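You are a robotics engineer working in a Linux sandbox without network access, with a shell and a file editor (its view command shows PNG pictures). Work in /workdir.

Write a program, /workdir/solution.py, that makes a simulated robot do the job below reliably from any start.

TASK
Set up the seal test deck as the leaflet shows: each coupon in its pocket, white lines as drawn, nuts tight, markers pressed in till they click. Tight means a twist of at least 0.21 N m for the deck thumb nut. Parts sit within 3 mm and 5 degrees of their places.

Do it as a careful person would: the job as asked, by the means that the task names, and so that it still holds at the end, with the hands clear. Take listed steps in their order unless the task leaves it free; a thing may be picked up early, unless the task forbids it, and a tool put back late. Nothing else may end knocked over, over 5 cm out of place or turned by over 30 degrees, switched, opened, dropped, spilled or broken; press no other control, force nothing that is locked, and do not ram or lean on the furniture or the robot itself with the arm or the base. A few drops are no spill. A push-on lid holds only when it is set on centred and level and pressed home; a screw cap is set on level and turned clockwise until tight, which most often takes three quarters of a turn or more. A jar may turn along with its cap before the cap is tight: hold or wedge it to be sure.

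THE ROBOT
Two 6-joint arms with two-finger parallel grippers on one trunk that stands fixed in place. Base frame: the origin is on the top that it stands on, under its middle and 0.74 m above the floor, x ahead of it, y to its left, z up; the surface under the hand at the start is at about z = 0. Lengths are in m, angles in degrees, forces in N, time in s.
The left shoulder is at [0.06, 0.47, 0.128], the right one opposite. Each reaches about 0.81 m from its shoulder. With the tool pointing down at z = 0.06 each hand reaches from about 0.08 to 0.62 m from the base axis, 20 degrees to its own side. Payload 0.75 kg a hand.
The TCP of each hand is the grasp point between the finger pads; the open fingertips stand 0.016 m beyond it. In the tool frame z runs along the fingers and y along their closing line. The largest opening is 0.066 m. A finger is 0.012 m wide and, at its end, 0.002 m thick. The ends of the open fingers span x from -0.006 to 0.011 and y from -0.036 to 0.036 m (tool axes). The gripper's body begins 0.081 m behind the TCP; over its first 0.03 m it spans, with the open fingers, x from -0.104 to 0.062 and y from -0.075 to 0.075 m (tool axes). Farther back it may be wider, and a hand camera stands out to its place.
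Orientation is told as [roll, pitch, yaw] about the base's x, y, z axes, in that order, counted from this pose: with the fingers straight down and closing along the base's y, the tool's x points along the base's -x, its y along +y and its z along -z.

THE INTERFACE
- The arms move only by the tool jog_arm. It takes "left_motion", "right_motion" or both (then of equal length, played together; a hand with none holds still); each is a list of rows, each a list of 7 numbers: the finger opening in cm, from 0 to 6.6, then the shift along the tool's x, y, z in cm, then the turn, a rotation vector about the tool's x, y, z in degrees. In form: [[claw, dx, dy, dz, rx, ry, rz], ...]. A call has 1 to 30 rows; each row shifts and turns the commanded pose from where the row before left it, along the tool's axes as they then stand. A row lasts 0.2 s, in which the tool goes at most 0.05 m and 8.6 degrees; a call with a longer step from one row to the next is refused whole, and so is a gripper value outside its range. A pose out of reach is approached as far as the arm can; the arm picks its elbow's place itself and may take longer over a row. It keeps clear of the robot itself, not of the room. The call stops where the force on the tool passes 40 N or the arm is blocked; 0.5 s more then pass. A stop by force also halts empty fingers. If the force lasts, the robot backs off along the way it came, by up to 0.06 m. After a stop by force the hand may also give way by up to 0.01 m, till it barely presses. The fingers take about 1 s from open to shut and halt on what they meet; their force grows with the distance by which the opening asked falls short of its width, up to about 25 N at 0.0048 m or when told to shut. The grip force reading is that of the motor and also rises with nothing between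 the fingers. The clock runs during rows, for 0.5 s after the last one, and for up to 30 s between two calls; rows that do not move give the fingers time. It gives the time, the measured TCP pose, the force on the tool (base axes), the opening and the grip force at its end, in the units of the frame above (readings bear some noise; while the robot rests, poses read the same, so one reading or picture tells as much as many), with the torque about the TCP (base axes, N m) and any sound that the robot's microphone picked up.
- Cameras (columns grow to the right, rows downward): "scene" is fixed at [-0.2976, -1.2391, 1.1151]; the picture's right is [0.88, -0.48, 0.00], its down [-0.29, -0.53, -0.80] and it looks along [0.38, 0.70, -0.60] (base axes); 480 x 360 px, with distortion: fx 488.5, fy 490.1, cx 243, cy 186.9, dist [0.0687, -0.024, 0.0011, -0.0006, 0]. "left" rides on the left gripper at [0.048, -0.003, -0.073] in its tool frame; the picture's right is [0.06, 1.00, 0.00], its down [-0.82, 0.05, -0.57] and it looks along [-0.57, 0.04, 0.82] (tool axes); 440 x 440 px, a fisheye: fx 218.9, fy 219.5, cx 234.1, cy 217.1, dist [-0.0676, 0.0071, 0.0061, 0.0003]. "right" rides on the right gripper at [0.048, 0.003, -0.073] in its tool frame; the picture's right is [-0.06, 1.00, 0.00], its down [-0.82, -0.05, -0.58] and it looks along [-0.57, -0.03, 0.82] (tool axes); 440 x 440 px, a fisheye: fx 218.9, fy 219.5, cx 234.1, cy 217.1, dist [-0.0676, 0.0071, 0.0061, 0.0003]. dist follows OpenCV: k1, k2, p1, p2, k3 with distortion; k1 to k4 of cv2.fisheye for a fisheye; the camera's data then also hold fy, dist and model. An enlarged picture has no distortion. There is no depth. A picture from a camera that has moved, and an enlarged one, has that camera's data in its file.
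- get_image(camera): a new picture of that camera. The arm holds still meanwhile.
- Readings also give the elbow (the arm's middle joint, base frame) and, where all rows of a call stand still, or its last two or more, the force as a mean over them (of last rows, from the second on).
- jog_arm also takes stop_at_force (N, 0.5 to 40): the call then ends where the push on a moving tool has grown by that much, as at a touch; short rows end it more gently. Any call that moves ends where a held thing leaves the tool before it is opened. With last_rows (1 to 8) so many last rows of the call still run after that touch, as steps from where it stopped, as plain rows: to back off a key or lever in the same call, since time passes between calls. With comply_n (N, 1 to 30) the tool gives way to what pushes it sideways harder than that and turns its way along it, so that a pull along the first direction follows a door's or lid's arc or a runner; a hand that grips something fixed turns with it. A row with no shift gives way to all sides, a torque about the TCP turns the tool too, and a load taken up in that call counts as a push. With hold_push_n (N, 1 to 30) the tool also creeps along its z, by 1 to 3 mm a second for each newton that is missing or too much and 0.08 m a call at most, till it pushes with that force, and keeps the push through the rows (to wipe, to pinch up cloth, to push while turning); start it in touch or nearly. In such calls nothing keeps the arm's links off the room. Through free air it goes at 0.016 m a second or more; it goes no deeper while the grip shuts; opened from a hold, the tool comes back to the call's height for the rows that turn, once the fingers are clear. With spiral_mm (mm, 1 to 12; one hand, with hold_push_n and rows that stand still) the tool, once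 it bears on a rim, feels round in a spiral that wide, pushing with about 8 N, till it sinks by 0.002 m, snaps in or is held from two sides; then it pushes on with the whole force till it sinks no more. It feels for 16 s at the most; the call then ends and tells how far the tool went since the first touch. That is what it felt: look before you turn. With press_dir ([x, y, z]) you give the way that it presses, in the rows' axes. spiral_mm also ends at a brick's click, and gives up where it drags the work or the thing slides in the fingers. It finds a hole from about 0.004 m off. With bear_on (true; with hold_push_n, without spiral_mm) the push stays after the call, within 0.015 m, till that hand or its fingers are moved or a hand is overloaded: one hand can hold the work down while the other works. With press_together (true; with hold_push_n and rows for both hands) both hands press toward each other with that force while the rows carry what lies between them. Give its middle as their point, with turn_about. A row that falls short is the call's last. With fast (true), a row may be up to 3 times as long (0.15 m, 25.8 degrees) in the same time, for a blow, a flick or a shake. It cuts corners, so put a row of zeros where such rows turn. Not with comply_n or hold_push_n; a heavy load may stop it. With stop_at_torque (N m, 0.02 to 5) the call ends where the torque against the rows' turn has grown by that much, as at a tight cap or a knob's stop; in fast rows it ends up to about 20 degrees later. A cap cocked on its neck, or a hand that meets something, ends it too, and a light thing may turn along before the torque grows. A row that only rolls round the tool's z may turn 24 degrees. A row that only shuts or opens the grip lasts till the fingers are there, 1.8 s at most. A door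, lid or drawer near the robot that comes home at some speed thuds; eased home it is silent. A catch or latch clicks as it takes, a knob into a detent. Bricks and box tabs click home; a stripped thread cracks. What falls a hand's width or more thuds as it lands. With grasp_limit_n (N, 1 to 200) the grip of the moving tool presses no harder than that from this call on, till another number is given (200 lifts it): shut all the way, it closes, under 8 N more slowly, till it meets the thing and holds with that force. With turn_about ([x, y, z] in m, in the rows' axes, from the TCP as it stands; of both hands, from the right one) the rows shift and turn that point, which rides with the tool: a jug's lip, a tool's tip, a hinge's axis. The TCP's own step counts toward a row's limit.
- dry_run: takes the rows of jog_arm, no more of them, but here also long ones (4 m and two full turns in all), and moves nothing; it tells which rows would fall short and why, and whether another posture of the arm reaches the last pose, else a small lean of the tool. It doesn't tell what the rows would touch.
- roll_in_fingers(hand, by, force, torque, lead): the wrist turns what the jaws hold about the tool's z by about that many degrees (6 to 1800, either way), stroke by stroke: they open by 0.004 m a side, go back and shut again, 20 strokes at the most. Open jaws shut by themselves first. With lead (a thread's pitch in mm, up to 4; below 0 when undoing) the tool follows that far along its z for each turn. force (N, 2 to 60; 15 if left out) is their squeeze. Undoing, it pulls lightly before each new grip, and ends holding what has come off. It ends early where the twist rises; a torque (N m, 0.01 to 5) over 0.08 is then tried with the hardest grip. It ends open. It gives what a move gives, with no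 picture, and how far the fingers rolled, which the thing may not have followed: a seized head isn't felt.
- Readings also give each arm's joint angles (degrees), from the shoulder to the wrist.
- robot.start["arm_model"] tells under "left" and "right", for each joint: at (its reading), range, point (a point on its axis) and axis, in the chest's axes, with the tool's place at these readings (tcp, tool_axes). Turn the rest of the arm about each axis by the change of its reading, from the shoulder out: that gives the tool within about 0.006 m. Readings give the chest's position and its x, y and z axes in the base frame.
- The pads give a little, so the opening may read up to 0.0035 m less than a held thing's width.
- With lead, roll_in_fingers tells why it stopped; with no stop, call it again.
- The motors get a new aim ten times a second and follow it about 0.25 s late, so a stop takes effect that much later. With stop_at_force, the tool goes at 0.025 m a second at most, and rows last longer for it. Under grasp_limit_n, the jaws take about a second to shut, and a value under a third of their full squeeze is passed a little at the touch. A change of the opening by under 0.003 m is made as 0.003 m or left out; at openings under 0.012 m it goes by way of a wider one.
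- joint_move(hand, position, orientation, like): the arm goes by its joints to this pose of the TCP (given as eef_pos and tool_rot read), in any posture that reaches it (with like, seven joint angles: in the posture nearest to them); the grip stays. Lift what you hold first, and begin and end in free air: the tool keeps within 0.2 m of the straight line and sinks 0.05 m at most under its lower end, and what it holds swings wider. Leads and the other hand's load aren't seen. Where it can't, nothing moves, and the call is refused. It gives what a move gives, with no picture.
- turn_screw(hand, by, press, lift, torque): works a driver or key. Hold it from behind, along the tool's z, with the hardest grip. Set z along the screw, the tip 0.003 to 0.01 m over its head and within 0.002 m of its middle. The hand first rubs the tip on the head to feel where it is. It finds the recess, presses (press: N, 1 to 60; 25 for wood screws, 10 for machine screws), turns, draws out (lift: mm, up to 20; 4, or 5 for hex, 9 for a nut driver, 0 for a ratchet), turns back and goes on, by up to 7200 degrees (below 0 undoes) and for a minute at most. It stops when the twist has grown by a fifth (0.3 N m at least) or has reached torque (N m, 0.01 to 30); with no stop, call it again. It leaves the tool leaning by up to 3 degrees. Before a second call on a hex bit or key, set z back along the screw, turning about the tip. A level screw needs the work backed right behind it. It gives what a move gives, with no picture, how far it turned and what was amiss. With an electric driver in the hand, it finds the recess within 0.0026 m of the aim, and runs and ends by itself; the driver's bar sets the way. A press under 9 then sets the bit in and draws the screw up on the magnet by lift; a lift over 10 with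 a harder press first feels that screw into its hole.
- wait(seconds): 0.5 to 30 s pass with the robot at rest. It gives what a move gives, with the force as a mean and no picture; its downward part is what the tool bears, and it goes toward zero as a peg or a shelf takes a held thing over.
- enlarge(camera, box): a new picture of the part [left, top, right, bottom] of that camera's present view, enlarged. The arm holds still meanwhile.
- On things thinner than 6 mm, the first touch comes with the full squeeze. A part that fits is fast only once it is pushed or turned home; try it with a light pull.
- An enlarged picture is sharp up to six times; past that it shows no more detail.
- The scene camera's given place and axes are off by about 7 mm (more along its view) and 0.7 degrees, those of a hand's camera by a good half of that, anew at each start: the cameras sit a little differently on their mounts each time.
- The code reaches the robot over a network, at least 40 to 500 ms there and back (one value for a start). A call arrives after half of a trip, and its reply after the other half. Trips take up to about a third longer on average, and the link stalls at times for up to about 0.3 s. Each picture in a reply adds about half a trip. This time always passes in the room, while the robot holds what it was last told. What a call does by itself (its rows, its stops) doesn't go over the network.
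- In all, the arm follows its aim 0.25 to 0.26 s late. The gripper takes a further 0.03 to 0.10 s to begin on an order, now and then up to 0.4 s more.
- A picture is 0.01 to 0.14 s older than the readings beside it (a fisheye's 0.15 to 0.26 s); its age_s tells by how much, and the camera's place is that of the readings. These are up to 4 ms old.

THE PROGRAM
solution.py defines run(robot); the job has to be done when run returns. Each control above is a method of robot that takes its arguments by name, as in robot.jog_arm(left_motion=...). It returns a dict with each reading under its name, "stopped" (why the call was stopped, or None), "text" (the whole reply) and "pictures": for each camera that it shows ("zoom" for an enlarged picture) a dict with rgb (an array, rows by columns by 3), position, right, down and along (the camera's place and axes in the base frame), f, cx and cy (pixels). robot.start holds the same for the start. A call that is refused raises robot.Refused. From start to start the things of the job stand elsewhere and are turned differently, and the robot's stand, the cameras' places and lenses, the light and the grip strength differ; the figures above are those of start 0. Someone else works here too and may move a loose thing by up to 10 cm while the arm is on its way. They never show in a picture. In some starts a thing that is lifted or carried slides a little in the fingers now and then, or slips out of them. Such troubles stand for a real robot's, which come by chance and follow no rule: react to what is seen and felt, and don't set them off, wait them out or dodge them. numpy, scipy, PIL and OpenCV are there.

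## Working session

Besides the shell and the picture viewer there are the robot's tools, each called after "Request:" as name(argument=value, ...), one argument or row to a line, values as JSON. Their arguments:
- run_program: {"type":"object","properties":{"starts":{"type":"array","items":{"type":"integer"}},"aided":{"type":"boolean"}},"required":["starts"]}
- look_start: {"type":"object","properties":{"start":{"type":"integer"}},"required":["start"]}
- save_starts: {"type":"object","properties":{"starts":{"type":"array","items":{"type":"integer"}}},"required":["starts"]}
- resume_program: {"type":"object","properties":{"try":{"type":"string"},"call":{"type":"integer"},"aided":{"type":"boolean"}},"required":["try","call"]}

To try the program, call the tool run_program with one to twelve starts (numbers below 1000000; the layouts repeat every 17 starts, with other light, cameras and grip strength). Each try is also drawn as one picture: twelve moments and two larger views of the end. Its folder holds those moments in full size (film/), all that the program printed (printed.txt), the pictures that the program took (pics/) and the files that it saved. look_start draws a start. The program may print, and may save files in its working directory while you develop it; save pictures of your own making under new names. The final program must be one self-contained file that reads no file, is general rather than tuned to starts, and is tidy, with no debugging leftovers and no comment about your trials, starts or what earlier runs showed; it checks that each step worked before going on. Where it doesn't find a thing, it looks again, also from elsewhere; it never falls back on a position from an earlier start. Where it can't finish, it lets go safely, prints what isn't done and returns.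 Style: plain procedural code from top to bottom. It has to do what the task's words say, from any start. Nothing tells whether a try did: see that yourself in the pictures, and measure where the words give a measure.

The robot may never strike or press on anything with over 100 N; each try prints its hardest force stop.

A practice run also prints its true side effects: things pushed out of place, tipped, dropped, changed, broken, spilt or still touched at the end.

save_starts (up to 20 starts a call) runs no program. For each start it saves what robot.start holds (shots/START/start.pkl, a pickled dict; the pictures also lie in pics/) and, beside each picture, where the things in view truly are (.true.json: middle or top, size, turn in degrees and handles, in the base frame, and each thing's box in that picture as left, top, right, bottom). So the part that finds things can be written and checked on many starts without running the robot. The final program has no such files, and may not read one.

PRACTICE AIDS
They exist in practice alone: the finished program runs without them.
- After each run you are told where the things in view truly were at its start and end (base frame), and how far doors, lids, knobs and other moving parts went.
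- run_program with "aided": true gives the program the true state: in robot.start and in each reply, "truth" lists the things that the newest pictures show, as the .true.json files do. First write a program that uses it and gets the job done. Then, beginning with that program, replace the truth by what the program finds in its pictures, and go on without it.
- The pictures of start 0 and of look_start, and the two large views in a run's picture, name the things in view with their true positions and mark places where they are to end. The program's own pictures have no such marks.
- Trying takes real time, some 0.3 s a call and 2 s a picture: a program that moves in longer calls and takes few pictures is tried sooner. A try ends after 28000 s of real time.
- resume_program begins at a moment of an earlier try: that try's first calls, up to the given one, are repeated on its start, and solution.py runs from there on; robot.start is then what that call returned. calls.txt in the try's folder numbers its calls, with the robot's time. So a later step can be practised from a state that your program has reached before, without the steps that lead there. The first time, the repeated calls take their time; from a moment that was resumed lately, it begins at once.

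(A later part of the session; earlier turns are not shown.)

```bash
cd /workdir && cat src/f_calib.py src/g_find.py
```

```text
from e_ways import *
# ---------------------------------------------------------------- the deck, and the arms' errors

GRID = 0.003
GRID_CORNER = np.array([-0.05, -0.81])
GRID_POINTS = np.stack(np.meshgrid(np.arange(270), np.arange(540), indexing="ij"), -1) * GRID + GRID_CORNER

# Views of the deck for the left hand, mirrored for the right one: place of the tool, yaw, lean.
DECK_VIEWS = [((0.34, 0.10, 0.19), 0, -10), ((0.29, 0.08, 0.14), 25, 20), ((0.36, 0.13, 0.17), 75, -25),
              ((0.33, 0.15, 0.13), -45, 15), ((0.38, 0.20, 0.15), -90, 25), ((0.40, 0.12, 0.19), -110, -15),
              ((0.41, 0.11, 0.16), -160, 10)]


def from_above(pic, image, z):
    """An image of the picture's size laid out on the table's grid at height z, and where it is seen."""
    points = np.dstack([GRID_POINTS, np.full(GRID_POINTS.shape[:2], z)])
    uv = project(pic, points)
    steep = np.linalg.norm(points - pic["T"][:3, 3], axis=2) < 2.2 * (pic["T"][2, 3] - z)
    return sample(image, uv), (sample(pic["free"], uv) > 0) & steep


def strips(value, valid, length, width, count):
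    """The likeliest places of a strip that stands out from both its sides on the table's grid, as flat poses."""
    found, size = [], 640
    piece, flank = int(length / 4 / GRID), int(round(width / GRID)) + 1
    for yaw in range(0, 180, 5):
        M = cv2.getRotationMatrix2D((value.shape[1] / 2, value.shape[0] / 2), yaw, 1)
        M[:, 2] += (size - value.shape[1]) / 2, (size - value.shape[0]) / 2
        total, weight = (cv2.blur(cv2.warpAffine(a.astype(np.float32), M, (size, size)), (piece, max(2, flank - 2)))
                         for a in (value * valid, valid))
        mean = total / (weight + 1e-3)
        sides = np.maximum(*[np.roll(np.where(weight > 0.3, mean, -9), s * flank, 0) for s in (1, -1)])
        contrast = np.where((weight > 0.3) & (sides > -9), mean - sides, 0)
        pieces = np.array([np.roll(contrast, int(k * piece), 1) for k in (-1.5, -0.5, 0.5, 1.5)])
        score = pieces.min(0) + 0.5 * pieces.mean(0)
        for _ in range(2):
            _, best, _, (u, v) = cv2.minMaxLoc(score)
            column, row = cv2.invertAffineTransform(M) @ [u, v, 1]
            found.append((best, pose(rot(EZ, 90 - yaw), np.r_[np.array([row, column]) * GRID + GRID_CORNER, 0])))
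            cv2.circle(score, (u, v), piece, 0, -1)
    distinct = []
    for _, T in sorted(found, key=lambda item: -item[0]):
        if all(np.linalg.norm(T[:3, 3] - other[:3, 3]) > 2 * width for other in distinct):
            distinct.append(T)
    return distinct[:count]


def find_deck(pic, guess=None, fitted=()):
    """The deck's pose in a wide picture, from a guess or else from its red label; None if it doesn't show.
    The parts on it are given as model and pose in its frame."""
    def cover(T):
        return [(model, T @ place) for model, place in fitted]

    def best_of(starts, widths):
        fits = [fit(DECK, T, [pic], widths, belief(15, 4), cover(T))[:2] for T in starts]
        fits = [(T, score) for T, score in fits if T[2, 2] > 0.975 and len(visible_edges(DECK, T, pic)) > 350]
        return max(fits, key=lambda item: item[1], default=(starts[0], 0))

    T, score = (None, 0) if guess is None else best_of([guess], (8, 5, 3, 1.5, 1))
    if score < 0.47:
        r, g, b = np.log(pic["rgb"].astype(np.float32) + 8).transpose(2, 0, 1)
        labels = strips(*from_above(pic, (r - g - np.abs(g - b)).clip(-0.1, 0.6), DECK_TOP * MM), 0.11, 0.012, 2)
        starts = [label @ pose(rot(EZ, turn)) @ pose(p=-EX * LABEL_X * MM) for label in labels for turn in (90, -90)]
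        T, _ = best_of(starts + ([] if T is None else [T]), (8, 5, 3, 1.5))
        T, score = best_of([T] + [T @ pose(rot(axis, 3)) for axis in (EX, -EX, EY, -EY)], (5, 3, 1.5, 1))
    seen("deck", T, [pic], score)  #DEV
    return T if score > 0.35 else None


def measure_mount(arm, pics):
    """Where the camera truly sits on the hand, from the outline of the open fingers."""
    to_camera, edges = inv(arm["given_mount"]), []
    for side in (1, -1):
        (_, x0, x1, inner, outer), (z, a0, a1, far_inner, far_outer) = FINGER[:2]
        corners = np.array([(x0, inner, 16), (x1, inner, 16), (x1, outer, 16), (a0, far_inner, z), (a1, far_outer, z)])
        corners[:, 1] = side * (corners[:, 1] + arm["width"] / MM / 2)
        c = apply(to_camera, corners * MM) / MM
        for a, b, share in ((c[0], c[3], 0.9), (c[0], c[1], 0.9), (c[2], c[4], 0.6)):
            edges.append(strokes(a + 0.05 * (b - a), a + share * (b - a), -EZ, -EZ, True, 1.0))
    fingers = dict(edges=np.vstack(edges), planes=[])
    plain = [dict(pic, T=np.eye(4), free=np.ones_like(pic["free"])) for pic in pics]
    fits = [fit(fingers, pose(p=np.array([x, y, 0]) * MM), plain, (8, 5, 3, 2, 1, 0.7), belief(4, 0.2), anchor=np.eye(4))
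            for x in (-4, 0, 4) for y in (-4, 0, 4)]
    T, score, H = max(fits, key=lambda item: item[1])
    log("mount", arm["hand"], np.round(T[:3, 3] / MM, 1), np.round(np.degrees(logm(T[:3, :3])), 2), round(score, 2))  #DEV
    return inv(T), H


def solve_errors(arms, sights, mounts):
    """Sets the joint offsets and camera mounts that make all views agree on the deck, and gives the deck's pose."""
    def unpacked(x):
        errors = {hand: (x[k:k + 6], pose(expm(np.radians(x[k + 9:k + 12])), x[k + 6:k + 9] * MM))
                  for hand, k in zip(HANDS, (3, 15))}
        return pose(rot(EZ, x[2]), np.array([x[0], x[1], DECK_FEET]) * MM), errors

    def decks(errors):
        return [fk(arms[hand], q + errors[hand][0]) @ arms[hand]["given_mount"] @ errors[hand][1] @ in_camera
                for hand, q, in_camera in sights]

    def misses(x):
        deck, errors = unpacked(x)
        out = [gap(deck, T) / np.repeat([0.0015, 0.007], 3) for T in decks(errors)]
        for hand, (offsets, nudge) in errors.items():
            measured, H = mounts.get(hand, (np.eye(4), belief(4, 0.4)))
            out += [offsets / 3, 0.5 * np.linalg.cholesky(H).T @ gap(measured, nudge)]
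        return np.concatenate(out)

    x = np.zeros(27)
    x[:3] = np.median([np.r_[T[:2, 3] / MM, heading(T[:3, 0])] for T in decks(unpacked(x)[1])], 0)
    for scale in (30, 10, 5, 3, 3):
        r = misses(x)
        J = np.array([misses(x + 0.05 * e) - r for e in np.eye(27)]).T / 0.05
        weight = 1 / (1 + (r.reshape(-1, 6) ** 2).sum(1) / scale ** 2)
        weight[len(sights):] = 1
        weight = np.repeat(weight, 6)
        x -= np.linalg.solve(J.T @ (J * weight[:, None]), J.T @ (r * weight))
    deck, errors = unpacked(x)
    for hand, (offsets, nudge) in errors.items():
        arms[hand].update(offsets=offsets, mount=arms[hand]["given_mount"] @ nudge)
    log("solved", np.round(x, 1).tolist(), "misses", np.round(np.linalg.norm(misses(x).reshape(-1, 6), axis=1), 1).tolist())  #DEV
    return deck


def tour(arm, views, blocks):
    """Yields a picture from each view; the views are given for the left hand and mirrored for the right one."""
    for place, yaw, lean in views:
        travel(arm, pose(tool_axes(arm["side"] * yaw, lean), np.multiply(place, [1, arm["side"], 1])), blocks)
        yield look(arm)


def calibrate(arms, blocks):
    """Looks at the deck from many sides with each hand, and sets the arms' errors and the cameras' grey.
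    Gives the deck's pose, or None, and the pictures."""
    sights, mounts, deck, pics = [], {}, None, {hand: [] for hand in HANDS}
    for hand, arm in arms.items():
        tips = []
        for pic in tour(arm, DECK_VIEWS, blocks):
            pics[hand].append(pic)
            if len(pics[hand]) in (1, 4):
                tips.append(enlarge(arm, pic, apply(tool(arm), box(5, 40, -10, 16) * MM)))
        travel(arm, parking(arm), blocks)
        mounts[hand] = measure_mount(arm, pics[hand] + tips)
        for k, pic in enumerate(pics[hand]):
            pic["T"] = fk(arm, pic["q"] + arm["offsets"]) @ arm["mount"]
            T = find_deck(pic, deck)
            if T is not None:
                sights.append((hand, pic["q"], inv(pic["T"]) @ T))
            if sights and k in (0, 2, len(DECK_VIEWS) - 1):
                deck = solve_errors(arms, sights, mounts)
    if min(sum(hand == sight[0] for sight in sights) for hand in HANDS) < 3:
        return None, []
    for hand, arm in arms.items():
        for pic in pics[hand]:
            pic["T"] = fk(arm, pic["q"] + arm["offsets"]) @ arm["mount"]
        grey = np.median(np.vstack([pic["tint"][silhouette(pic, [box(55, 160, 17, 18, 10) * MM], deck) & pic["free"] > 0]
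                                    for pic in pics[hand]]), 0)
        arm["grey"] = arm["grey"] + grey
        for pic in pics[hand]:
            pic["tint"] -= grey
    return deck, pics["left"] + pics["right"]
from f_calib import *
# ---------------------------------------------------------------- finding things

# Hue, its tolerance and the least saturation of each colour, in log ratios against the deck's grey.
COLOURS = dict(red=(-9, 16, 0.5), pink=(21, 14, 0.33), purple=(65, 18, 0.3), blue=(123, 20, 0.3), green=(-146, 18, 0.4),
               yellow=(-81, 9, 0.5), orange=(-44, 15, 0.55), brass=(-72, 19, 0.47))
WORK_AREA = ((np.abs(GRID_POINTS - [0.37, 0]) < [0.34, 0.66]).all(2) & (np.linalg.norm(GRID_POINTS, axis=2) > 0.07)
             & (np.linalg.norm(np.abs(GRID_POINTS) - [0.05, 0.47], axis=2) > 0.125))


def likeness(tint, colour, usual):
    """How well each pixel has the colour, from 0 to 1; usual is the brightness of its surroundings."""
    a, b, bright = tint[..., 0], tint[..., 1], tint[..., 2] - usual
    strength = np.hypot(a, b)
    if colour == "black":
        return (-bright / 0.3 - 0.9).clip(0, 1) * (2 - strength / 0.13).clip(0, 1)
    if colour == "white":
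        return (1.7 - np.hypot(a - 0.025, b + 0.06) / 0.045).clip(0, 1) * (2 + bright / 0.4).clip(0, 1)
    hue, tolerance, least = COLOURS[colour]
    like = (2 - 1.5 * np.abs(wrap(np.degrees(np.arctan2(b, a)) - hue)) / tolerance).clip(0, 1) * (0.5 + (strength - least) / 0.15).clip(0, 1)
    glare = (bright / 0.1 - 1.6).clip(0, 1) * (1 - b / 0.06).clip(0, 1)
    return np.maximum(like, glare) if colour == "brass" else like


def mosaic(pics, z):
    """The median tints of pictures on the table's grid at height z, and where any of them shows it."""
    layers = [from_above(pic, pic["tint"], z) for pic in pics]
    count = np.sum([shown for _, shown in layers], 0)
    stack = np.sort([np.where(shown[..., None], tint, 9) for tint, shown in layers], 0)
    middle = np.take_along_axis(stack, ((count - 1) // 2).clip(0)[None, :, :, None], 0)[0]
    return middle * (count > 0)[..., None].astype(np.float32), count > 0


def footprint(model, T, grow=0.0):
    """The cells of the table's grid under a thing."""
    mask = np.zeros(GRID_POINTS.shape[:2], np.uint8)
    cells = (apply(T, np.vstack(model["solids"]))[:, :2] - GRID_CORNER) / GRID
    cv2.fillConvexPoly(mask, cv2.convexHull(np.round(cells[:, ::-1]).astype(np.int32)), 1)
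    return cv2.distanceTransform(1 - mask, cv2.DIST_L2, 3) <= grow / GRID


def find_rectangle(model, value, where, pics):
    """The pose of a piece of furniture, about square with the robot, whose value on the grid is high inside its outline."""
    steps = np.stack(np.meshgrid(*[np.arange(-80, 81) * GRID] * 2, indexing="ij"), -1)
    starts = []
    for yaw in range(-6, 7, 2):
        outside = (np.abs(steps @ rot(EZ, yaw)[:2, :2]) - model["solids"][0][:, :2].max(0)).max(2)
        score = cv2.filter2D(value.astype(np.float32), -1, -np.sign(outside) * (np.abs(outside) < 0.015)) * where
        k = np.unravel_index(np.argmax(score), score.shape)
        starts.append((score[k], pose(rot(EZ, yaw), np.r_[GRID_POINTS[k], 0])))
    T = max(starts, key=lambda item: item[0])[1]
    near = sorted(pics, key=lambda pic: np.linalg.norm(pic["T"][:2, 3] - T[:2, 3]))[:8]
    return fit(model, T, near, (6, 3, 1.5), belief((10, 10, 1), (0.3, 0.3, 2)))[0]


def find_furniture(pics, deck):
    """Poses of the leaflet and the boards, which stand out from the wood, and of the bluish tote."""
    x, y = (GRID_POINTS - deck[:2, 3]).transpose(2, 0, 1)
    tint, shown = mosaic(pics, 0.09)
    bluish = ((tint[..., 1] - tint[..., 0]) / 0.12 - 0.6).clip(0, 1)
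    found = dict(tote=find_rectangle(FURNITURE["tote"], (bluish - 0.5) * shown, y < -0.4, pics))
    tint, shown = mosaic(pics, 0.004)
    plain = (np.hypot(tint[..., 0] - 0.18, tint[..., 1] + 0.28) / 0.1 - 0.8).clip(0, 1) * ~footprint(DECK, deck, 0.003)
    plain *= ~footprint(FURNITURE["tote"], found["tote"], 0.01)
    for name, where in dict(leaflet=x > 0.15, left_board=y > 0.25, right_board=y < -0.25, hose_board=y > 0.45).items():
        found[name] = find_rectangle(FURNITURE[name], (plain - 0.5) * shown, where, pics)
        plain *= ~footprint(FURNITURE[name], found[name], 0.003)
    return found


def ground(world, place):
    """The height of what a thing at this place lies on."""
    height = 0.0
    for model, T in fixed_things(world):
        low, high = model["solids"][0].min(0), model["solids"][0].max(0)
        p = apply(inv(T), np.r_[place[:2], 0])
        if high[2] < 0.03 and (p[:2] > low[:2]).all() and (p[:2] < high[:2]).all():
            height = high[2] + T[2, 3]
    return height


def fixed_things(world):
    return [(DECK, world["deck"])] + [(FURNITURE[name], T) for name, T in world["furniture"].items()]


def tall_things(world):
    return [(FURNITURE[name], world["furniture"][name]) for name in ("leaflet", "tote")]


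def cropped(model, place, pics):
    """Pictures cut down to a part at this place, with the likeness of its colour."""
    crops = []
    for pic in pics:
        uv = project(pic, place + box(1, 1, -1, 1) * (np.ptp(model["hull"], axis=0).max() / 2 + 0.02))
        (u0, v0), (u1, v1) = (np.clip(p, 0, pic["free"].shape[::-1]).astype(int) for p in (uv.min(0), uv.max(0)))
        crop = dict(pic, c=pic["c"] - [u0, v0], **{key: pic[key][v0:v1, u0:u1] for key in ("rgb", "gx", "gy", "tint", "free")})
        if crop["free"].sum() > 100:
            usual = np.percentile(crop["tint"][..., 2][crop["free"] > 0], 60)
            crop["like"] = likeness(crop["tint"], model["colour"], usual).astype(np.float32)
            crop["trust"] = 0.15 if model["kind"] == "bar" else 0.75 if model["kind"] == "coupon" and model["colour"] in COLOURS else 0.4
            crops.append(crop)
    return crops


def showing(model, place, pics, cover, count):
    """So many pictures that show a part at this place best, cropped."""
    probes, found = place + lattice((-1, 1), (-1, 1), (0, 0), 1) / MM * min(np.ptp(model["hull"], axis=0).max() / 2, 0.04), []
    for pic in pics:
        eye = pic["T"][:3, 3]
        clear = sample(pic["free"], project(pic, probes)) > 0
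        for other, T in cover:
            clear &= ~hidden(apply(inv(T), probes), apply(inv(T), eye), other["planes"], 0.001)
        if clear.mean() > 0.3 and angle(eye - place, EZ) < 70:
            found.append((clear.mean() ** 2 * np.sqrt(unit(eye - place)[2]) * pic["f"][0] / np.linalg.norm(eye - place), pic))
    return cropped(model, place, [pic for _, pic in sorted(found, key=lambda item: -item[0])[:count]])


def paint(model, T, pic, cover=()):
    """How well the colours in a cropped picture bear out a part at pose T, about 1 at the best."""
    free = pic["free"] > 0
    for other, place in cover:
        free &= silhouette(pic, other["solids"], place, 1) == 0
    whole = silhouette(pic, model["solids"], T)
    inside = (silhouette(pic, model["solids"][:1], T) if model["kind"] == "marker" else whole) > 0
    around = cv2.dilate(whole, np.ones((3, 3)), iterations=int(0.005 * pic["f"][0] / np.linalg.norm(pic["T"][:3, 3] - T[:3, 3]))) > whole
    if min((inside & free).sum(), (around & free).sum()) < 10:
        return 0.0
    score = pic["like"][inside & free].mean() - 0.7 * pic["like"][around & free].mean()
    if len(model["white"]):
        uv = project(pic, apply(T, model["white"]))
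        shown = sample(free.astype(np.uint8), uv) > 0
        if model["kind"] == "coupon":
            shown &= ~hidden(model["white"], apply(inv(T), pic["T"][:3, 3]), model["planes"], 0.0005)
        lighter = sample(pic["tint"], uv)[:, 2] - np.median(pic["tint"][..., 2][inside & free])
        score += 0.5 * ((lighter / 0.4).clip(0, 1) - 0.8) @ shown / len(shown)
    return score


def recognise(world, model, place, pics):
    """The pose of a part that lies about at this place, in any of its ways of lying, and how sure that is."""
    crops = showing(model, place, pics, tall_things(world), 3)
    if not crops:
        return None, 0.0
    floor = ground(world, place)
    for _ in range(3):
        place = np.mean([centre_of_colour(pic, np.r_[place[:2], floor + 0.015], 0.6 * np.ptp(model["hull"][:, 0]) + 0.008) for pic in crops], 0)
    centre = model["solids"][0].mean(0) if model["kind"] == "marker" else model["middle"]
    starts = []
    for down in model["rests"]:
        guesses = []
        for yaw in range(0, 360 if abs(down[2]) < 0.99 else 360 // (model["turns"] or 24), 15):
            R = rot(EZ, yaw) @ swing(down, -EZ)
            T = pose(R, np.r_[(place - R @ centre)[:2], floor - (model["hull"] @ R[2]).min()])
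            guesses.append((sum(paint(model, T, pic) for pic in crops[:2]), T))
        T = max(guesses, key=lambda item: item[0])[1]
        turns = (0, 180) if not model["turns"] and len(guesses) > 1 else range(0, 15 * len(guesses), 90) if down[2] < -0.99 else [0]
        starts += [pose(rot(EZ, turn), place) @ shifted(T, -place) for turn in turns]
    return best_fit(world, model, starts, crops, (5, 3, 1.5, 1), belief((8, 8, 3), 8))


def centre_of_colour(pic, place, radius):
    """The middle of the colour within radius of a place, at that place's height."""
    rows, columns = np.nonzero(pic["like"] * pic["free"] > 0.5)
    points = on_plane(pic, np.c_[columns, rows], place[2])
    points = points[np.linalg.norm(points - place, axis=1) < radius]
    return points.mean(0) if len(points) else place


def turn_between(model, A, B):
    """Degrees between two poses of a part, its likeness in turns taken into account."""
    if not model["turns"]:
        return angle(A[:3, 2], B[:3, 2])
    return min(np.degrees(np.linalg.norm(logm(A[:3, :3] @ rot(EZ, turn) @ B[:3, :3].T))) for turn in range(0, 360, 360 // model["turns"]))


def best_fit(world, model, starts, crops, widths, prior, cover=()):
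    """The best of the fits from some starting poses, with its score from edges, colours and how likely it lies so."""
    found = []
    for start in starts:
        T, edges, _ = fit(model, start, crops, widths, prior, cover)
        corners = apply(T, model["hull"])
        low = corners[np.argmin(corners[:, 2])]
        amiss = max(0, -low[2] - 0.005, low[2] - max(ground(world, p) for p in (low, T[:3, 3])) - 0.008)
        unusual = model["kind"] != "marker" and T[2, 2] < 0.85
        colour = np.mean([paint(model, T, pic, cover) for pic in crops])
        score = 1.2 * edges + 0.15 * colour if model["kind"] == "bar" else 0.83 * edges + 0.5 * colour
        found.append((T, score - 20 * amiss - 0.08 * unusual))
    return max(found, key=lambda item: item[1])


def blobs(value, radius, count):
    """The places on the table's grid where a spot of about this radius stands out most."""
    response = cv2.GaussianBlur(value, (0, 0), 0.6 * radius / GRID) - cv2.GaussianBlur(value, (0, 0), 1.5 * radius / GRID)
    places = []
    for _ in range(count):
        _, best, _, (column, row) = cv2.minMaxLoc(response)
        if best > 0.06:
            places.append(np.r_[GRID_POINTS[row, column], 0.02])
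        cv2.circle(response, (column, row), int(1.8 * radius / GRID), 0, -1)
    return places


def search(world, model, pics, view, others):
    """Poses and scores of what may be this part, best first; view is the pictures' mosaic, others the parts known."""
    tint, shown = view
    usual = cv2.medianBlur((tint[..., 2] * 50 + 160).clip(0, 255).astype(np.uint8), 41) / 50 - 3.2
    like = (likeness(tint, model["colour"], usual) * shown * WORK_AREA).astype(np.float32)
    for other, T in others + tall_things(world):
        like[footprint(other, T, 0.004)] = 0
    if model["kind"] == "bar":
        starts = [shifted(T, EZ * z) @ pose(rot(EX, roll), EX * x) for T in strips(like, shown, 0.3, 0.03, 2)
                  for z, roll in ((0, 0), (0.016, 0), (0.008, 20), (0.008, -20)) for x in (-0.015, 0.015)]
        found = [best_fit(world, model, [T], crops, (8, 5, 3, 1.5, 1), belief((15, 15, 8), 10))
                 for T in starts for crops in [showing(model, T[:3, 3], pics, (), 4)] if crops]
    else:
        radius, count = dict(coupon=(0.023, 2), nut=(0.014, 7), marker=(0.014, 9))[model["kind"]]
        found = [recognise(world, model, place, pics) for place in blobs(like, radius, count)]
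    taken = [apply(T, other["middle"]) for other, T in others]
    found = [(T, score) for T, score in found if T is not None and all(np.linalg.norm(apply(T, model["middle"]) - p) > 0.014 for p in taken)]
    return sorted(found, key=lambda item: -item[1])
```

```bash
cd /workdir && cat src/h_plan.py src/i_survey.py src/j_move.py
```

```text
from g_find import *
# ---------------------------------------------------------------- choosing grasps and where to set things down

def grip(height, width, pad, slants, quarters=(0, 2), cost=0.0, final=True):
    """Grasps with the pad point (mm, tool frame) on a part's axis, the fingers slanted against that axis."""
    return [dict(in_part=pose(rot(EZ, 90 * quarter) @ tool_axes(0, slant), EZ * height * MM) @ pose(p=np.multiply(pad, -MM)),
                 centre=EZ * height * MM, width=width * MM, cost=cost, final=final) for quarter in quarters for slant in slants]


def both_ways(*slants):
    return [sign * slant for slant in slants for sign in (1, -1)]


TIP = (3.4, 0, 11)
GRASPS = dict(
    coupon=grip(16.5, 34, TIP, [0] + both_ways(10, 20, 30, 40, 50), range(4))
    + grip(3.8, 46, TIP, both_ways(105, 120, 135, 150), range(4), 1, False),
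    nut=grip(21.5, 28.2, (0, 0, 6.5), [0], [0]) + grip(21.5, 28.2, (2.5, 0, 9), [0] + both_ways(12, 24, 36, 48, 60), [0], 0, False)
    + grip(5.5, 16.2, TIP, both_ways(115, 125, 135, 145), [0], 0, False),
    marker=grip(21, 14, (3.4, 0, 12), both_ways(38, 44, 50, 56), [0]) + grip(28, 14, (3.4, 0, 12), both_ways(50, 56), [0], 0.5)
    + grip(18, 14, (3.4, 0, 12), both_ways(75, 105), [0], 0, False) + grip(30, 14, (3.4, 0, 12), both_ways(75, 105), [0], 0, False),
    bar=grip(40, 14, (2, 0, 4), [0] + both_ways(10, 20, 30)) + grip(44, 50, (3, 0, 8), [0] + both_ways(15, 30, 45), (1, 3), 2))
GAPS_TO_GRASP = dict(coupon=(0.011, 0.008), bar=(0.026, 0.018, 0.011, 0.008), marker=(0.018, 0.014, 0.011, 0.008), nut=(0.015, 0.011, 0.008))
RELAY_COST = 2.5

ROOM = [block(np.eye(4), corners * MM) for corners in [box(900, 900, -100, 0), box(20, 420, 110, 210, 20)]]
ROOM += [block(pose(rot(EZ, turn), place), corners * MM) for turn in (0, 45) for place, corners in
         [((0, 0, 0), box(118, 49, 0, 600)), ((0, 0, 0), box(49, 118, 0, 600))]]
ROOM += [block(pose(rot(EZ, turn), (0.055, y, 0)), corners * MM) for turn in (0, 45) for y in (0.47, -0.47)
         for corners in (box(112, 48, 0, 30), box(48, 112, 0, 30), box(65, 65, 0, 130))]
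UNSEEN = [block(np.eye(4), corners * MM) for corners in (box(900, 900, 0, 75), box(170, 200, 0, 120, 360, -570))]
UNSEEN += [block(pose(rot(EY, 20), [0.52, 0, 0]), box(100, 340, 0, 285, 100) * MM)]


def obstacles(world, without=None):
    """Blocks for the table, the robot's body and all things known, the table first."""
    if world["furniture"] is None:
        return ROOM + UNSEEN
    things = [(model, T) for model, T in fixed_things(world) if model is not FURNITURE["leaflet"]]
    things += [(part["model"], part["T"]) for part in world["parts"] if part is not without and part["T"] is not None]
    return ROOM + [block(T, corners) for model, T in things for corners in model["solids"]] + [
        block(world["furniture"]["leaflet"] @ pose(rot(EY, 20), -EX * 0.0965), box(70, 210, 0, 282, 70) * MM),
        block(world["furniture"]["tote"], box(110, 70, 0, 120) * MM)]


def variants(model, T):
    """The poses in which a part looks as it does at T; a round part is rolled till its y is level."""
    if not model["turns"] and abs(T[2, 2]) < 0.9:
        T = T @ pose(rot(EZ, heading(T[2, :2])))
    return [T @ pose(rot(EZ, turn)) for turn in range(0, 360, 360 // (model["turns"] or 24))]


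def access(arm, T, width, blocks):
    """What it costs to have the tool at T, and over it: little with joints and fingers well clear, inf if it can't be."""
    lean, cant = angle(T[:3, 2], -EZ), abs(90 - angle(T[:3, 1], EZ))
    if lean > 58 or cant > 27:
        return np.inf
    room = min(joint_room(arm, T), joint_room(arm, shifted(T, EZ * 0.03)))
    if room < 2:
        return np.inf
    space = clearances(arm, ik(arm, T), width + 0.008, blocks)
    if space.min() < -0.001:
        return np.inf
    tight = 1 - np.sort(space)[:3].clip(None, 0.013) / 0.013
    return 3 * (tight ** 3).sum() + 3 * max(0, 1 - room / 22) ** 2 + (lean / 45) ** 2 + (cant / 15) ** 2


def access_table(arms, model, T, blocks):
    """For each hand and grasp the least cost of holding a part at pose T, and the variant of T that has it."""
    poses = variants(model, T)
    costs = np.array([[[access(arms[hand], P @ grasp["in_part"], grasp["width"], blocks) + grasp["cost"] / 2
                        for P in poses] for grasp in GRASPS[model["kind"]]] for hand in HANDS])
    return costs.min(2).ravel(), [poses[k] for k in costs.argmin(2).ravel()]


def relay_poses(model, now, blocks):
    """Poses on the bare table, with room round them, that leave a part as upright as it now is or more so."""
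    spots, found = [], []
    for y in (0.17, 0.06, -0.06, -0.17):
        places = [np.array([x, y + dy, 0.01]) for x in (0.17, 0.2, 0.23, 0.26) for dy in (0, -0.025, 0.025, -0.05, 0.05)]
        spots.append(max(places, key=lambda p: min(0.08, distances(p[None], 0, blocks[1:]).min()) - 0.1 * abs(p[0] - 0.22) - 0.1 * abs(p[1] - y)))
    rests = [down for down in model["rests"] if model["kind"] == "marker" and abs(down[2]) < 0.5
             or model["kind"] != "marker" and (down[2] < -0.99 or down[2] < 0.45 and now[2, 2] < -0.4)]
    for spot in spots:
        for down in rests:
            if model["kind"] == "nut" and down[2] > -0.99:
                down = unit(down * [1, 1, 0])
            for yaw in range(0, 360 if down[2] > -0.99 else 360 // (model["turns"] or 24), 30):
                R = rot(EZ, yaw) @ swing(down, -EZ)
                T = pose(R, np.r_[(spot - R @ model["middle"])[:2], -(model["hull"] @ R[2]).min()])
                if distances(apply(T, model["edges"][::10, :3]), 0, blocks[1:]).min() > 0.012:
                    found.append(T)
    return found


def plan(world, arms, part, goal):
    """The next move of a part toward its goal pose: hand, grasp, pose to take it in, pose to bring it to; or None."""
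    model, blocks = part["model"], np.array(obstacles(world, part))
    grasps = GRASPS[model["kind"]] * 2
    sunk = EZ * np.clip(max(ground(world, p) - p[2] for p in apply(part["T"], model["hull"][::1 + len(model["hull"]) // 40])), 0, 0.005)
    pick, pick_poses = access_table(arms, model, shifted(part["T"], sunk), blocks)
    pick += part["doubts"]
    finish = access_table(arms, model, goal, blocks)[0] + [0 if grasp["final"] else np.inf for grasp in grasps]
    onward, relays = np.full((1, len(grasps)), np.inf), []
    if (pick + finish).min() > pick.min() + finish.min() + RELAY_COST and pick.min() < np.inf:
        relays = relay_poses(model, part["T"], blocks)
        table = np.array([access_table(arms, model, T, blocks)[0] for T in relays]).reshape(-1, len(grasps))
        for _ in range(2 * bool(relays)):
            onward = table + (table + np.minimum(finish, onward.min(0))).min(1, keepdims=True) + RELAY_COST
    total = pick + np.minimum(finish, onward.min(0))
    k = np.argmin(total)
    if total[k] == np.inf:
        return None
    final = finish[k] <= onward[:, k].min()
    return dict(arm=arms[HANDS[2 * k // len(grasps)]], index=k, grasp=grasps[k], T=shifted(pick_poses[k], -sunk), final=final,
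                target=goal if final else relays[np.argmin(onward[:, k])], cost=total[k], pick=pick[k])


def goal_pose(x, y, z, yaw=0):
    return pose(rot(EZ, yaw), np.array([x, y, z]) * MM)


# The leaflet's steps in their order: each part, and its pose on the deck.
STEPS = [(name, goal_pose(*POCKETS[k], POCKET_FLOOR, yaw)) for name, k, yaw in
         [("ramp", 0, -90), ("dome", 1, 0), ("barrel", 2, 90), ("step", 3, 0),
          ("flat", 5, 0), ("groove", 4, 90), ("ridge", 6, 0), ("cone", 7, 0)]]
STEPS += [("bar", goal_pose(0, 0, DECK_TOP, 90))] + [("nut", goal_pose(x, y, DECK_TOP + 10)) for x, y in STUDS]
STEPS += [("marker", goal_pose(x, y, DECK_TOP - 7)) for x, y in MARKER_HOLES]
from h_plan import *
# ---------------------------------------------------------------- keeping track of the parts

TABLE_VIEWS = [((0.27, 0.22, 0.22), -20, -10), ((0.21, 0.22, 0.22), -120, 0), ((0.32, 0.38, 0.22), -160, 10),
               ((0.40, 0.32, 0.22), -90, -10), ((0.45, 0.27, 0.22), 20, 10), ((0.38, 0.40, 0.22), 90, 5),
               ((0.49, 0.42, 0.21), -25, 0), ((0.30, 0.40, 0.22), 0, -15)]
SURE, LIKELY = 0.62, 0.45


def middle(part):
    return apply(part["T"], part["model"]["middle"])


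def known(world, without=None):
    return [(part["model"], part["T"]) for part in world["parts"] if part["T"] is not None and part is not without]


def find_missing(world, pics, least=LIKELY):
    """Looks in the pictures for the parts whose place isn't known, the coloured ones first."""
    view = mosaic(pics, 0.02)
    for part in sorted(world["parts"], key=lambda part: (part["model"]["colour"] not in COLOURS) + (part["model"]["kind"] != "coupon")):
        if part["T"] is None and not part["in_hand"]:
            found = search(world, part["model"], pics, view, known(world))
            if found and found[0][1] > least:
                part["T"], part["score"] = found[0]
                part["doubts"] *= 0
                part["pics"] = showing(part["model"], middle(part), pics, tall_things(world), 4)
                seen(part["name"], part["T"], [], part["score"])  #DEV
            log("find", part["name"], [(np.round(T[:3, 3] / MM).tolist(), round(angle(T[:3, 2], EZ)), round(s, 2)) for T, s in found[:2]])  #DEV


def survey(world, arms, pics, shift=(0, 0, 0)):
    """Looks the table over with both hands, for the furniture and for missing parts."""
    for arm in arms.values():
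        pics = pics + list(tour(arm, [(np.add(place, shift), yaw, lean) for place, yaw, lean in TABLE_VIEWS], obstacles(world)))
        travel(arm, parking(arm), obstacles(world))
    if world["furniture"] is None:
        world["furniture"] = find_furniture(pics, world["deck"])
    find_missing(world, pics)


def nearest_variant(model, T, like):
    """Of the poses in which a part looks as at T, the one turned most like another."""
    if not model["turns"]:
        return pose(swing(like[:3, 2], T[:3, 2]) @ like[:3, :3], T[:3, 3])
    return max(variants(model, T), key=lambda P: P[:3, 0] @ like[:3, 0])


def close_ups(arm, model, T, wide):
    """Enlarged pictures of a part at pose T, then the wide one that was just taken."""
    regions = [model["hull"]] if model["kind"] != "bar" else [model["solids"][1]] + [box(17, 17, 0, 12, x) * MM for x in (140, -140)]
    return [pic for pic in [enlarge(arm, wide, apply(T, points), 0.01) for points in regions] if pic is not None] + [wide]


def at_rest(world, model, T):
    """A round part's pose tipped into its nearest way of lying, if it is near that and its support is level; else None."""
    down = -T[2, :3]
    rest = min([rot(EZ, heading(down) - heading(rest)) @ rest for rest in model["rests"]], key=lambda rest: angle(rest, down))
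    centre = apply(T, model["middle"])
    T = pose(swing(T[:3, :3] @ rest, -EZ), centre) @ shifted(T, -centre)
    corners = apply(T, model["hull"])
    floors = {ground(world, p) for p in corners[corners[:, 2] < corners[:, 2].min() + 0.001][::3]}
    return T if angle(rest, down) < 17 and len(floors) == 1 and corners[:, 2].min() < floors.pop() + 0.004 else None


def neighbours(world, place, radius, without=None):
    return [(model, T) for model, T in known(world, without) if np.linalg.norm(T[:3, 3] - place) < radius]


def inspect(world, arm, part, loose=True):
    """Looks at a part from where the hand stands and notes its pose; its place is forgotten if it isn't seen."""
    model, before, pics = part["model"], part["T"], [look(arm)]
    cover = neighbours(world, before[:3, 3], 0.17, part)
    crops = cropped(model, middle(part), pics)
    T, score = best_fit(world, model, [before], crops, (8, 5, 3, 1.5, 1), belief(6, 6), cover) if crops else (None, 0)
    if score < 0.75:
        found = search(world, model, pics, mosaic(pics, 0.02), known(world, part))
        T, score = max(found + [(T, score + 0.08)], key=lambda item: item[1])
    if score > 0.3:
        pics = close_ups(arm, model, T, pics[0])
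        crops = cropped(model, apply(T, model["middle"]), pics)
    if score > 0.3 and crops:
        if np.linalg.norm(apply(T, model["middle"]) - middle(part)) > 0.008:
            part["pics"] = []
        part["pics"] = crops[-1:] + part["pics"][:4]
        T, score = refine(world, part, T, crops, cover, loose)
        seen(part["name"], T, crops, score)  #DEV
    log("inspect", part["name"], round(score, 2), None if T is None else (np.round(gap(before, nearest_variant(model, T, before))[:3] / MM, 1).tolist(), "turned %.1f tilt %.1f" % (turn_between(model, T, before), angle(T[:3, 2], EZ))))  #DEV
    part["T"], part["score"] = (nearest_variant(model, T, before), score) if score > LIKELY else (None, 0)
    return pics


def refine(world, part, T, crops, cover, loose):
    """A part's pose and score from close pictures. Its tilt is taken from all views of it, or from how it must lie."""
    model = part["model"]
    if model["kind"] == "coupon":
        starts = [T @ pose(rot(EZ, turn)) for turn in range(0, 360 // model["turns"], 90)]
        return best_fit(world, model, starts, crops, (6, 4, 2, 1.5), belief(6, 6), cover)
    if model["kind"] == "bar":
        starts = [T] + [pose(rot(EZ, heading(T[:3, 0])) @ rot(EX, roll), T[:3, 3]) for roll in (0, 10, -10, 20, -20)]
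        T = best_fit(world, model, starts, crops + part["pics"][1:], (5, 3, 2, 1), belief(6, 6), cover)[0]
        return best_fit(world, model, [T], crops, (3, 2, 1.5), belief(3, 1), cover)
    starts = [T, recognise(world, model, apply(T, model["middle"]), crops[-1:])[0]] if loose else [T]
    T = best_fit(world, model, [T for T in starts if T is not None], crops, (6, 4, 2, 1.5), belief(6, 8), cover)[0]
    starts = [nudged(T, np.r_[0, 0, 0, 0.15 * axis]) for axis in (0 * EZ, EX, -EX, EY, -EY)]
    T = best_fit(world, model, starts, part["pics"], (4, 2, 1), belief(6, 10), cover)[0]
    T, score = best_fit(world, model, [T], crops, (6, 4, 2, 1.5), belief(4, 0.3), cover)
    lying = at_rest(world, model, T) if loose else None
    if lying is not None:
        lying, rest_score = best_fit(world, model, [lying], crops, (4, 2, 1.5), belief(4, (0.05, 0.05, 3)), cover)
        if rest_score > score - 0.12:
            return lying, rest_score
    return T, score
from i_survey import *
# ---------------------------------------------------------------- picking up and setting down

def use(world, arms, arm):
    """Clears the way for one hand by parking the other."""
    for other in arms.values():
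        if other is not arm and np.linalg.norm(tool(other)[:3, 3] - parking(other)[:3, 3]) > 0.03:
            travel(other, parking(other), obstacles(world) + ([] if arm is None else arm_blocks(arm)))


def over(arm, T, height):
    """The pose so high over T, or as near to that as the arm reaches."""
    return fk(arm, raised(arm, T, T[2, 3] + height))


def load_pose(arm):
    return tool(arm) @ arm["held"]["in_tool"]


def roomy_opening(arm, T, held, blocks):
    """The opening round a part that leaves the fingers the most room, on both their sides."""
    openings = [min(OPEN, held["width"] + spare) for spare in GAPS_TO_GRASP[held["model"]["kind"]]]
    return max(openings, key=lambda opening: min((opening - held["width"]) / 2 - 0.002,
                                                 np.sort(clearances(arm, ik(arm, T), opening, blocks[1:]))[:2].clip(None, 0.008).mean()))


def let_go(world, arm):
    """Opens the fingers a little, lifts the hand clear and notes where the part was left."""
    held = arm["held"]
    opening = roomy_opening(arm, tool(arm), held, obstacles(world, held["part"]))
    held["part"].update(in_hand=False, T=load_pose(arm), pics=[])
    arm["held"] = None
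    set_fingers(arm, max(opening, arm["width"] + 0.008))
    glide(arm, over(arm, tool(arm), 0.055))
    set_fingers(arm, OPEN)


def note_loss(world, arm):
    """Notes that the part has slipped out of the hand, and lies somewhere unknown."""
    part = arm["held"]["part"]
    log("LOST", part["name"], np.round(tool(arm)[:3, 3], 3), arm["width"])  #DEV
    let_go(world, arm)
    part["T"] = None


def pick_up(world, move, part):
    """Looks at the part from over it and grips it. Tells whether the hand holds it."""
    arm, grasp, model = move["arm"], move["grasp"], part["model"]
    part["T"] = move["T"]
    T = part["T"] @ grasp["in_part"]
    way = [raised(arm, P, height) for P, height in ((tool(arm), 0.15), (T, 0.15), (T, T[2, 3] + 0.06), (T, 0))]
    if not passable(arm, way) or not travel(arm, over(arm, T, 0.06), obstacles(world)):
        log("no way")  #DEV
        part["doubts"][move["index"]] += 6
        return False
    inspect(world, arm, part)
    if part["T"] is None or np.linalg.norm(part["T"][:3, 3] - move["T"][:3, 3]) > 0.012 or turn_between(model, part["T"], move["T"]) > 12:
        return False
    T, held = part["T"] @ grasp["in_part"], dict(part=part, model=model, width=grasp["width"])
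    arm["opening"] = roomy_opening(arm, T, held, obstacles(world, part))
    glide(arm, over(arm, T, 0.025))
    settle(arm, over(arm, T, 0.025), 2)
    reached = glide(arm, T, 0.01) and settle(arm, T, 1.2)
    log("at grasp", np.round(gap(T, tool(arm))[:3] / MM, 1), arm["force"], arm["opening"])  #DEV
    arm["held"] = dict(held, in_tool=inv(tool(arm)) @ part["T"])
    if reached:
        set_fingers(arm, 0)
    log("shut", arm["width"])  #DEV
    if not reached or not holding(arm):
        part["doubts"][move["index"]] += 1
        let_go(world, arm)
        return False
    arm["held"]["in_tool"] = squared(arm["held"]["in_tool"], grasp, model)
    part.update(in_hand=True, T=None, doubts=0 * part["doubts"])
    return True


def squared(in_tool, grasp, model):
    """A part's pose in the hand once the jaws have centred it and set it square between them."""
    across = in_tool[:3, :3] @ grasp["in_part"][:3, 1] if model["turns"] else EY - in_tool[:3, 2] * in_tool[1, 2]
    centre = apply(in_tool, grasp["centre"])
    return pose(swing(across, EY), centre * [1, 0, 1]) @ shifted(in_tool, -centre)


def own_pictures(arm):
    wide = look(arm)
    return close_ups(arm, arm["held"]["model"], load_pose(arm), wide)


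def measure_hold(arm, pics, widths=(5, 3, 2, 1.5)):
    """Measures how the held part sits in the hand, in which it may have slid. Tells whether the pictures show it."""
    held = arm["held"]
    model, T, hand = held["model"], load_pose(arm), tool(arm)
    axes = np.kron(np.eye(2), hand[:3, :3])
    prior = axes @ belief((3, 0.3, 3), (0.5, 5, 0.5)) @ axes.T
    crops = cropped(model, apply(T, model["middle"]), pics)
    slides = [pose(rot(EY, turn), np.multiply(shift, MM)) for turn, shift in
              [(0, (0, 0, 0)), (0, (0, 0, 6)), (0, (0, 0, -5)), (0, (5, 0, 0)), (0, (-5, 0, 0)), (12, (0, 0, 0)), (-12, (0, 0, 0))]]
    fits = [fit(model, hand @ slide @ held["in_tool"], crops, widths, prior, anchor=T)[:2] for slide in slides]
    T, score = max([(fits[0][0], fits[0][1] + 0.04)] + fits[1:], key=lambda item: item[1])
    seen("held " + held["part"]["name"], T, pics, score)  #DEV
    change = gap(held["in_tool"], inv(hand) @ T)  #DEV
    log("hold", round(score, 2), np.round(change[:3] / MM, 1), np.round(np.degrees(change[3:]), 1), "w", arm["width"], [round(s, 2) for _, s in fits])  #DEV
    if score > 0.3:
        held["in_tool"] = inv(hand) @ T
    return score > 0.3


def note_deck(world, T):
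    """Moves the deck, and the parts fitted to it, to where it has been seen to stand."""
    T = pose(rot(EZ, heading(T[:3, 0])), np.r_[T[:2, 3], DECK_FEET * MM])
    change = T @ inv(world["deck"])
    if np.abs(apply(T, DECK["solids"][0]) - apply(world["deck"], DECK["solids"][0])).max() > 0.005:
        log("deck moved", np.round(gap(world["deck"], T)[:3] / MM, 1), round(heading(change[:3, 0]), 1))  #DEV
        world["deck"] = T
        for part in world["parts"]:
            if part["done"]:
                part["T"] = change @ part["T"]


def measure_deck(world, arm, pics):
    """The deck's pose as this hand sees it from here, or None."""
    cover = neighbours(world, world["deck"][:3, 3], 0.25) + ([] if arm["held"] is None else [(arm["held"]["model"], load_pose(arm))])
    T = fit(DECK, world["deck"], pics[-1:], (6, 3, 1.5), belief(3, 1), cover)[0]
    T, score, _ = fit(DECK, T, pics, (3, 1.5, 1), belief(3, 1), cover, world["deck"])
    seen("deck", T, pics, score)  #DEV
    change = gap(world["deck"], T)  #DEV
    log("deck", round(score, 2), np.round(change[:3] / MM, 1), np.round(np.degrees(change[3:]), 1))  #DEV
    if score > 0.38:
        note_deck(world, T)
        return T


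def seek_deck(world, arm):
    """Looks for the deck from farther off, as it may have been moved. Tells whether it is found."""
    fitted = [(part["model"], inv(world["deck"]) @ part["T"]) for part in world["parts"] if part["done"]]
    for pic in tour(arm, DECK_VIEWS, obstacles(world) + UNSEEN):
        T = find_deck(pic, world["deck"], fitted)
        if T is not None:
            note_deck(world, T)
            return True
    return False


def press(arm, newtons, rows, way=-EZ, **options):
    """Creeps along a way of the base frame till the tool pushes with so many newtons."""
    arm["slack"] = np.zeros(6)
    return jog(arm, still(arm, rows), hold_push_n=newtons, press_dir=[float(x) for x in tool(arm)[:3, :3].T @ way], **options)


def best_hold(world, arm, target):
    """The variant of a target pose to which the hand can best bring what it holds, looking inward; and the cost."""
    held, blocks = arm["held"], np.array(obstacles(world))
    inward = (world["deck"][:3, 3] - target[:3, 3]) * [2, 2, 0]
    tools = [(T, T @ inv(held["in_tool"])) for T in variants(held["model"], target)]
    return min(((T, access(arm, P, held["width"], blocks) + inward @ P[:3, 0]) for T, P in tools), key=lambda item: item[1])


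def set_down(world, arm, targets):
    """Sets the held part down on the table, in the one of these poses that suits the hand best."""
    held = arm["held"]
    T = min((best_hold(world, arm, T) for T in targets), key=lambda item: item[1])[0]
    if holding(arm):
        travel(arm, shifted(T, EZ * 0.02) @ inv(held["in_tool"]), obstacles(world))
    if not holding(arm):
        return note_loss(world, arm)
    measure_hold(arm, own_pictures(arm))
    settle(arm, shifted(T, EZ * 0.004) @ inv(held["in_tool"]), 2)
    press(arm, 2, 5)
    log("set down", np.round(gap(T, load_pose(arm))[:3] / MM, 1), arm["force"])  #DEV
    let_go(world, arm)
```

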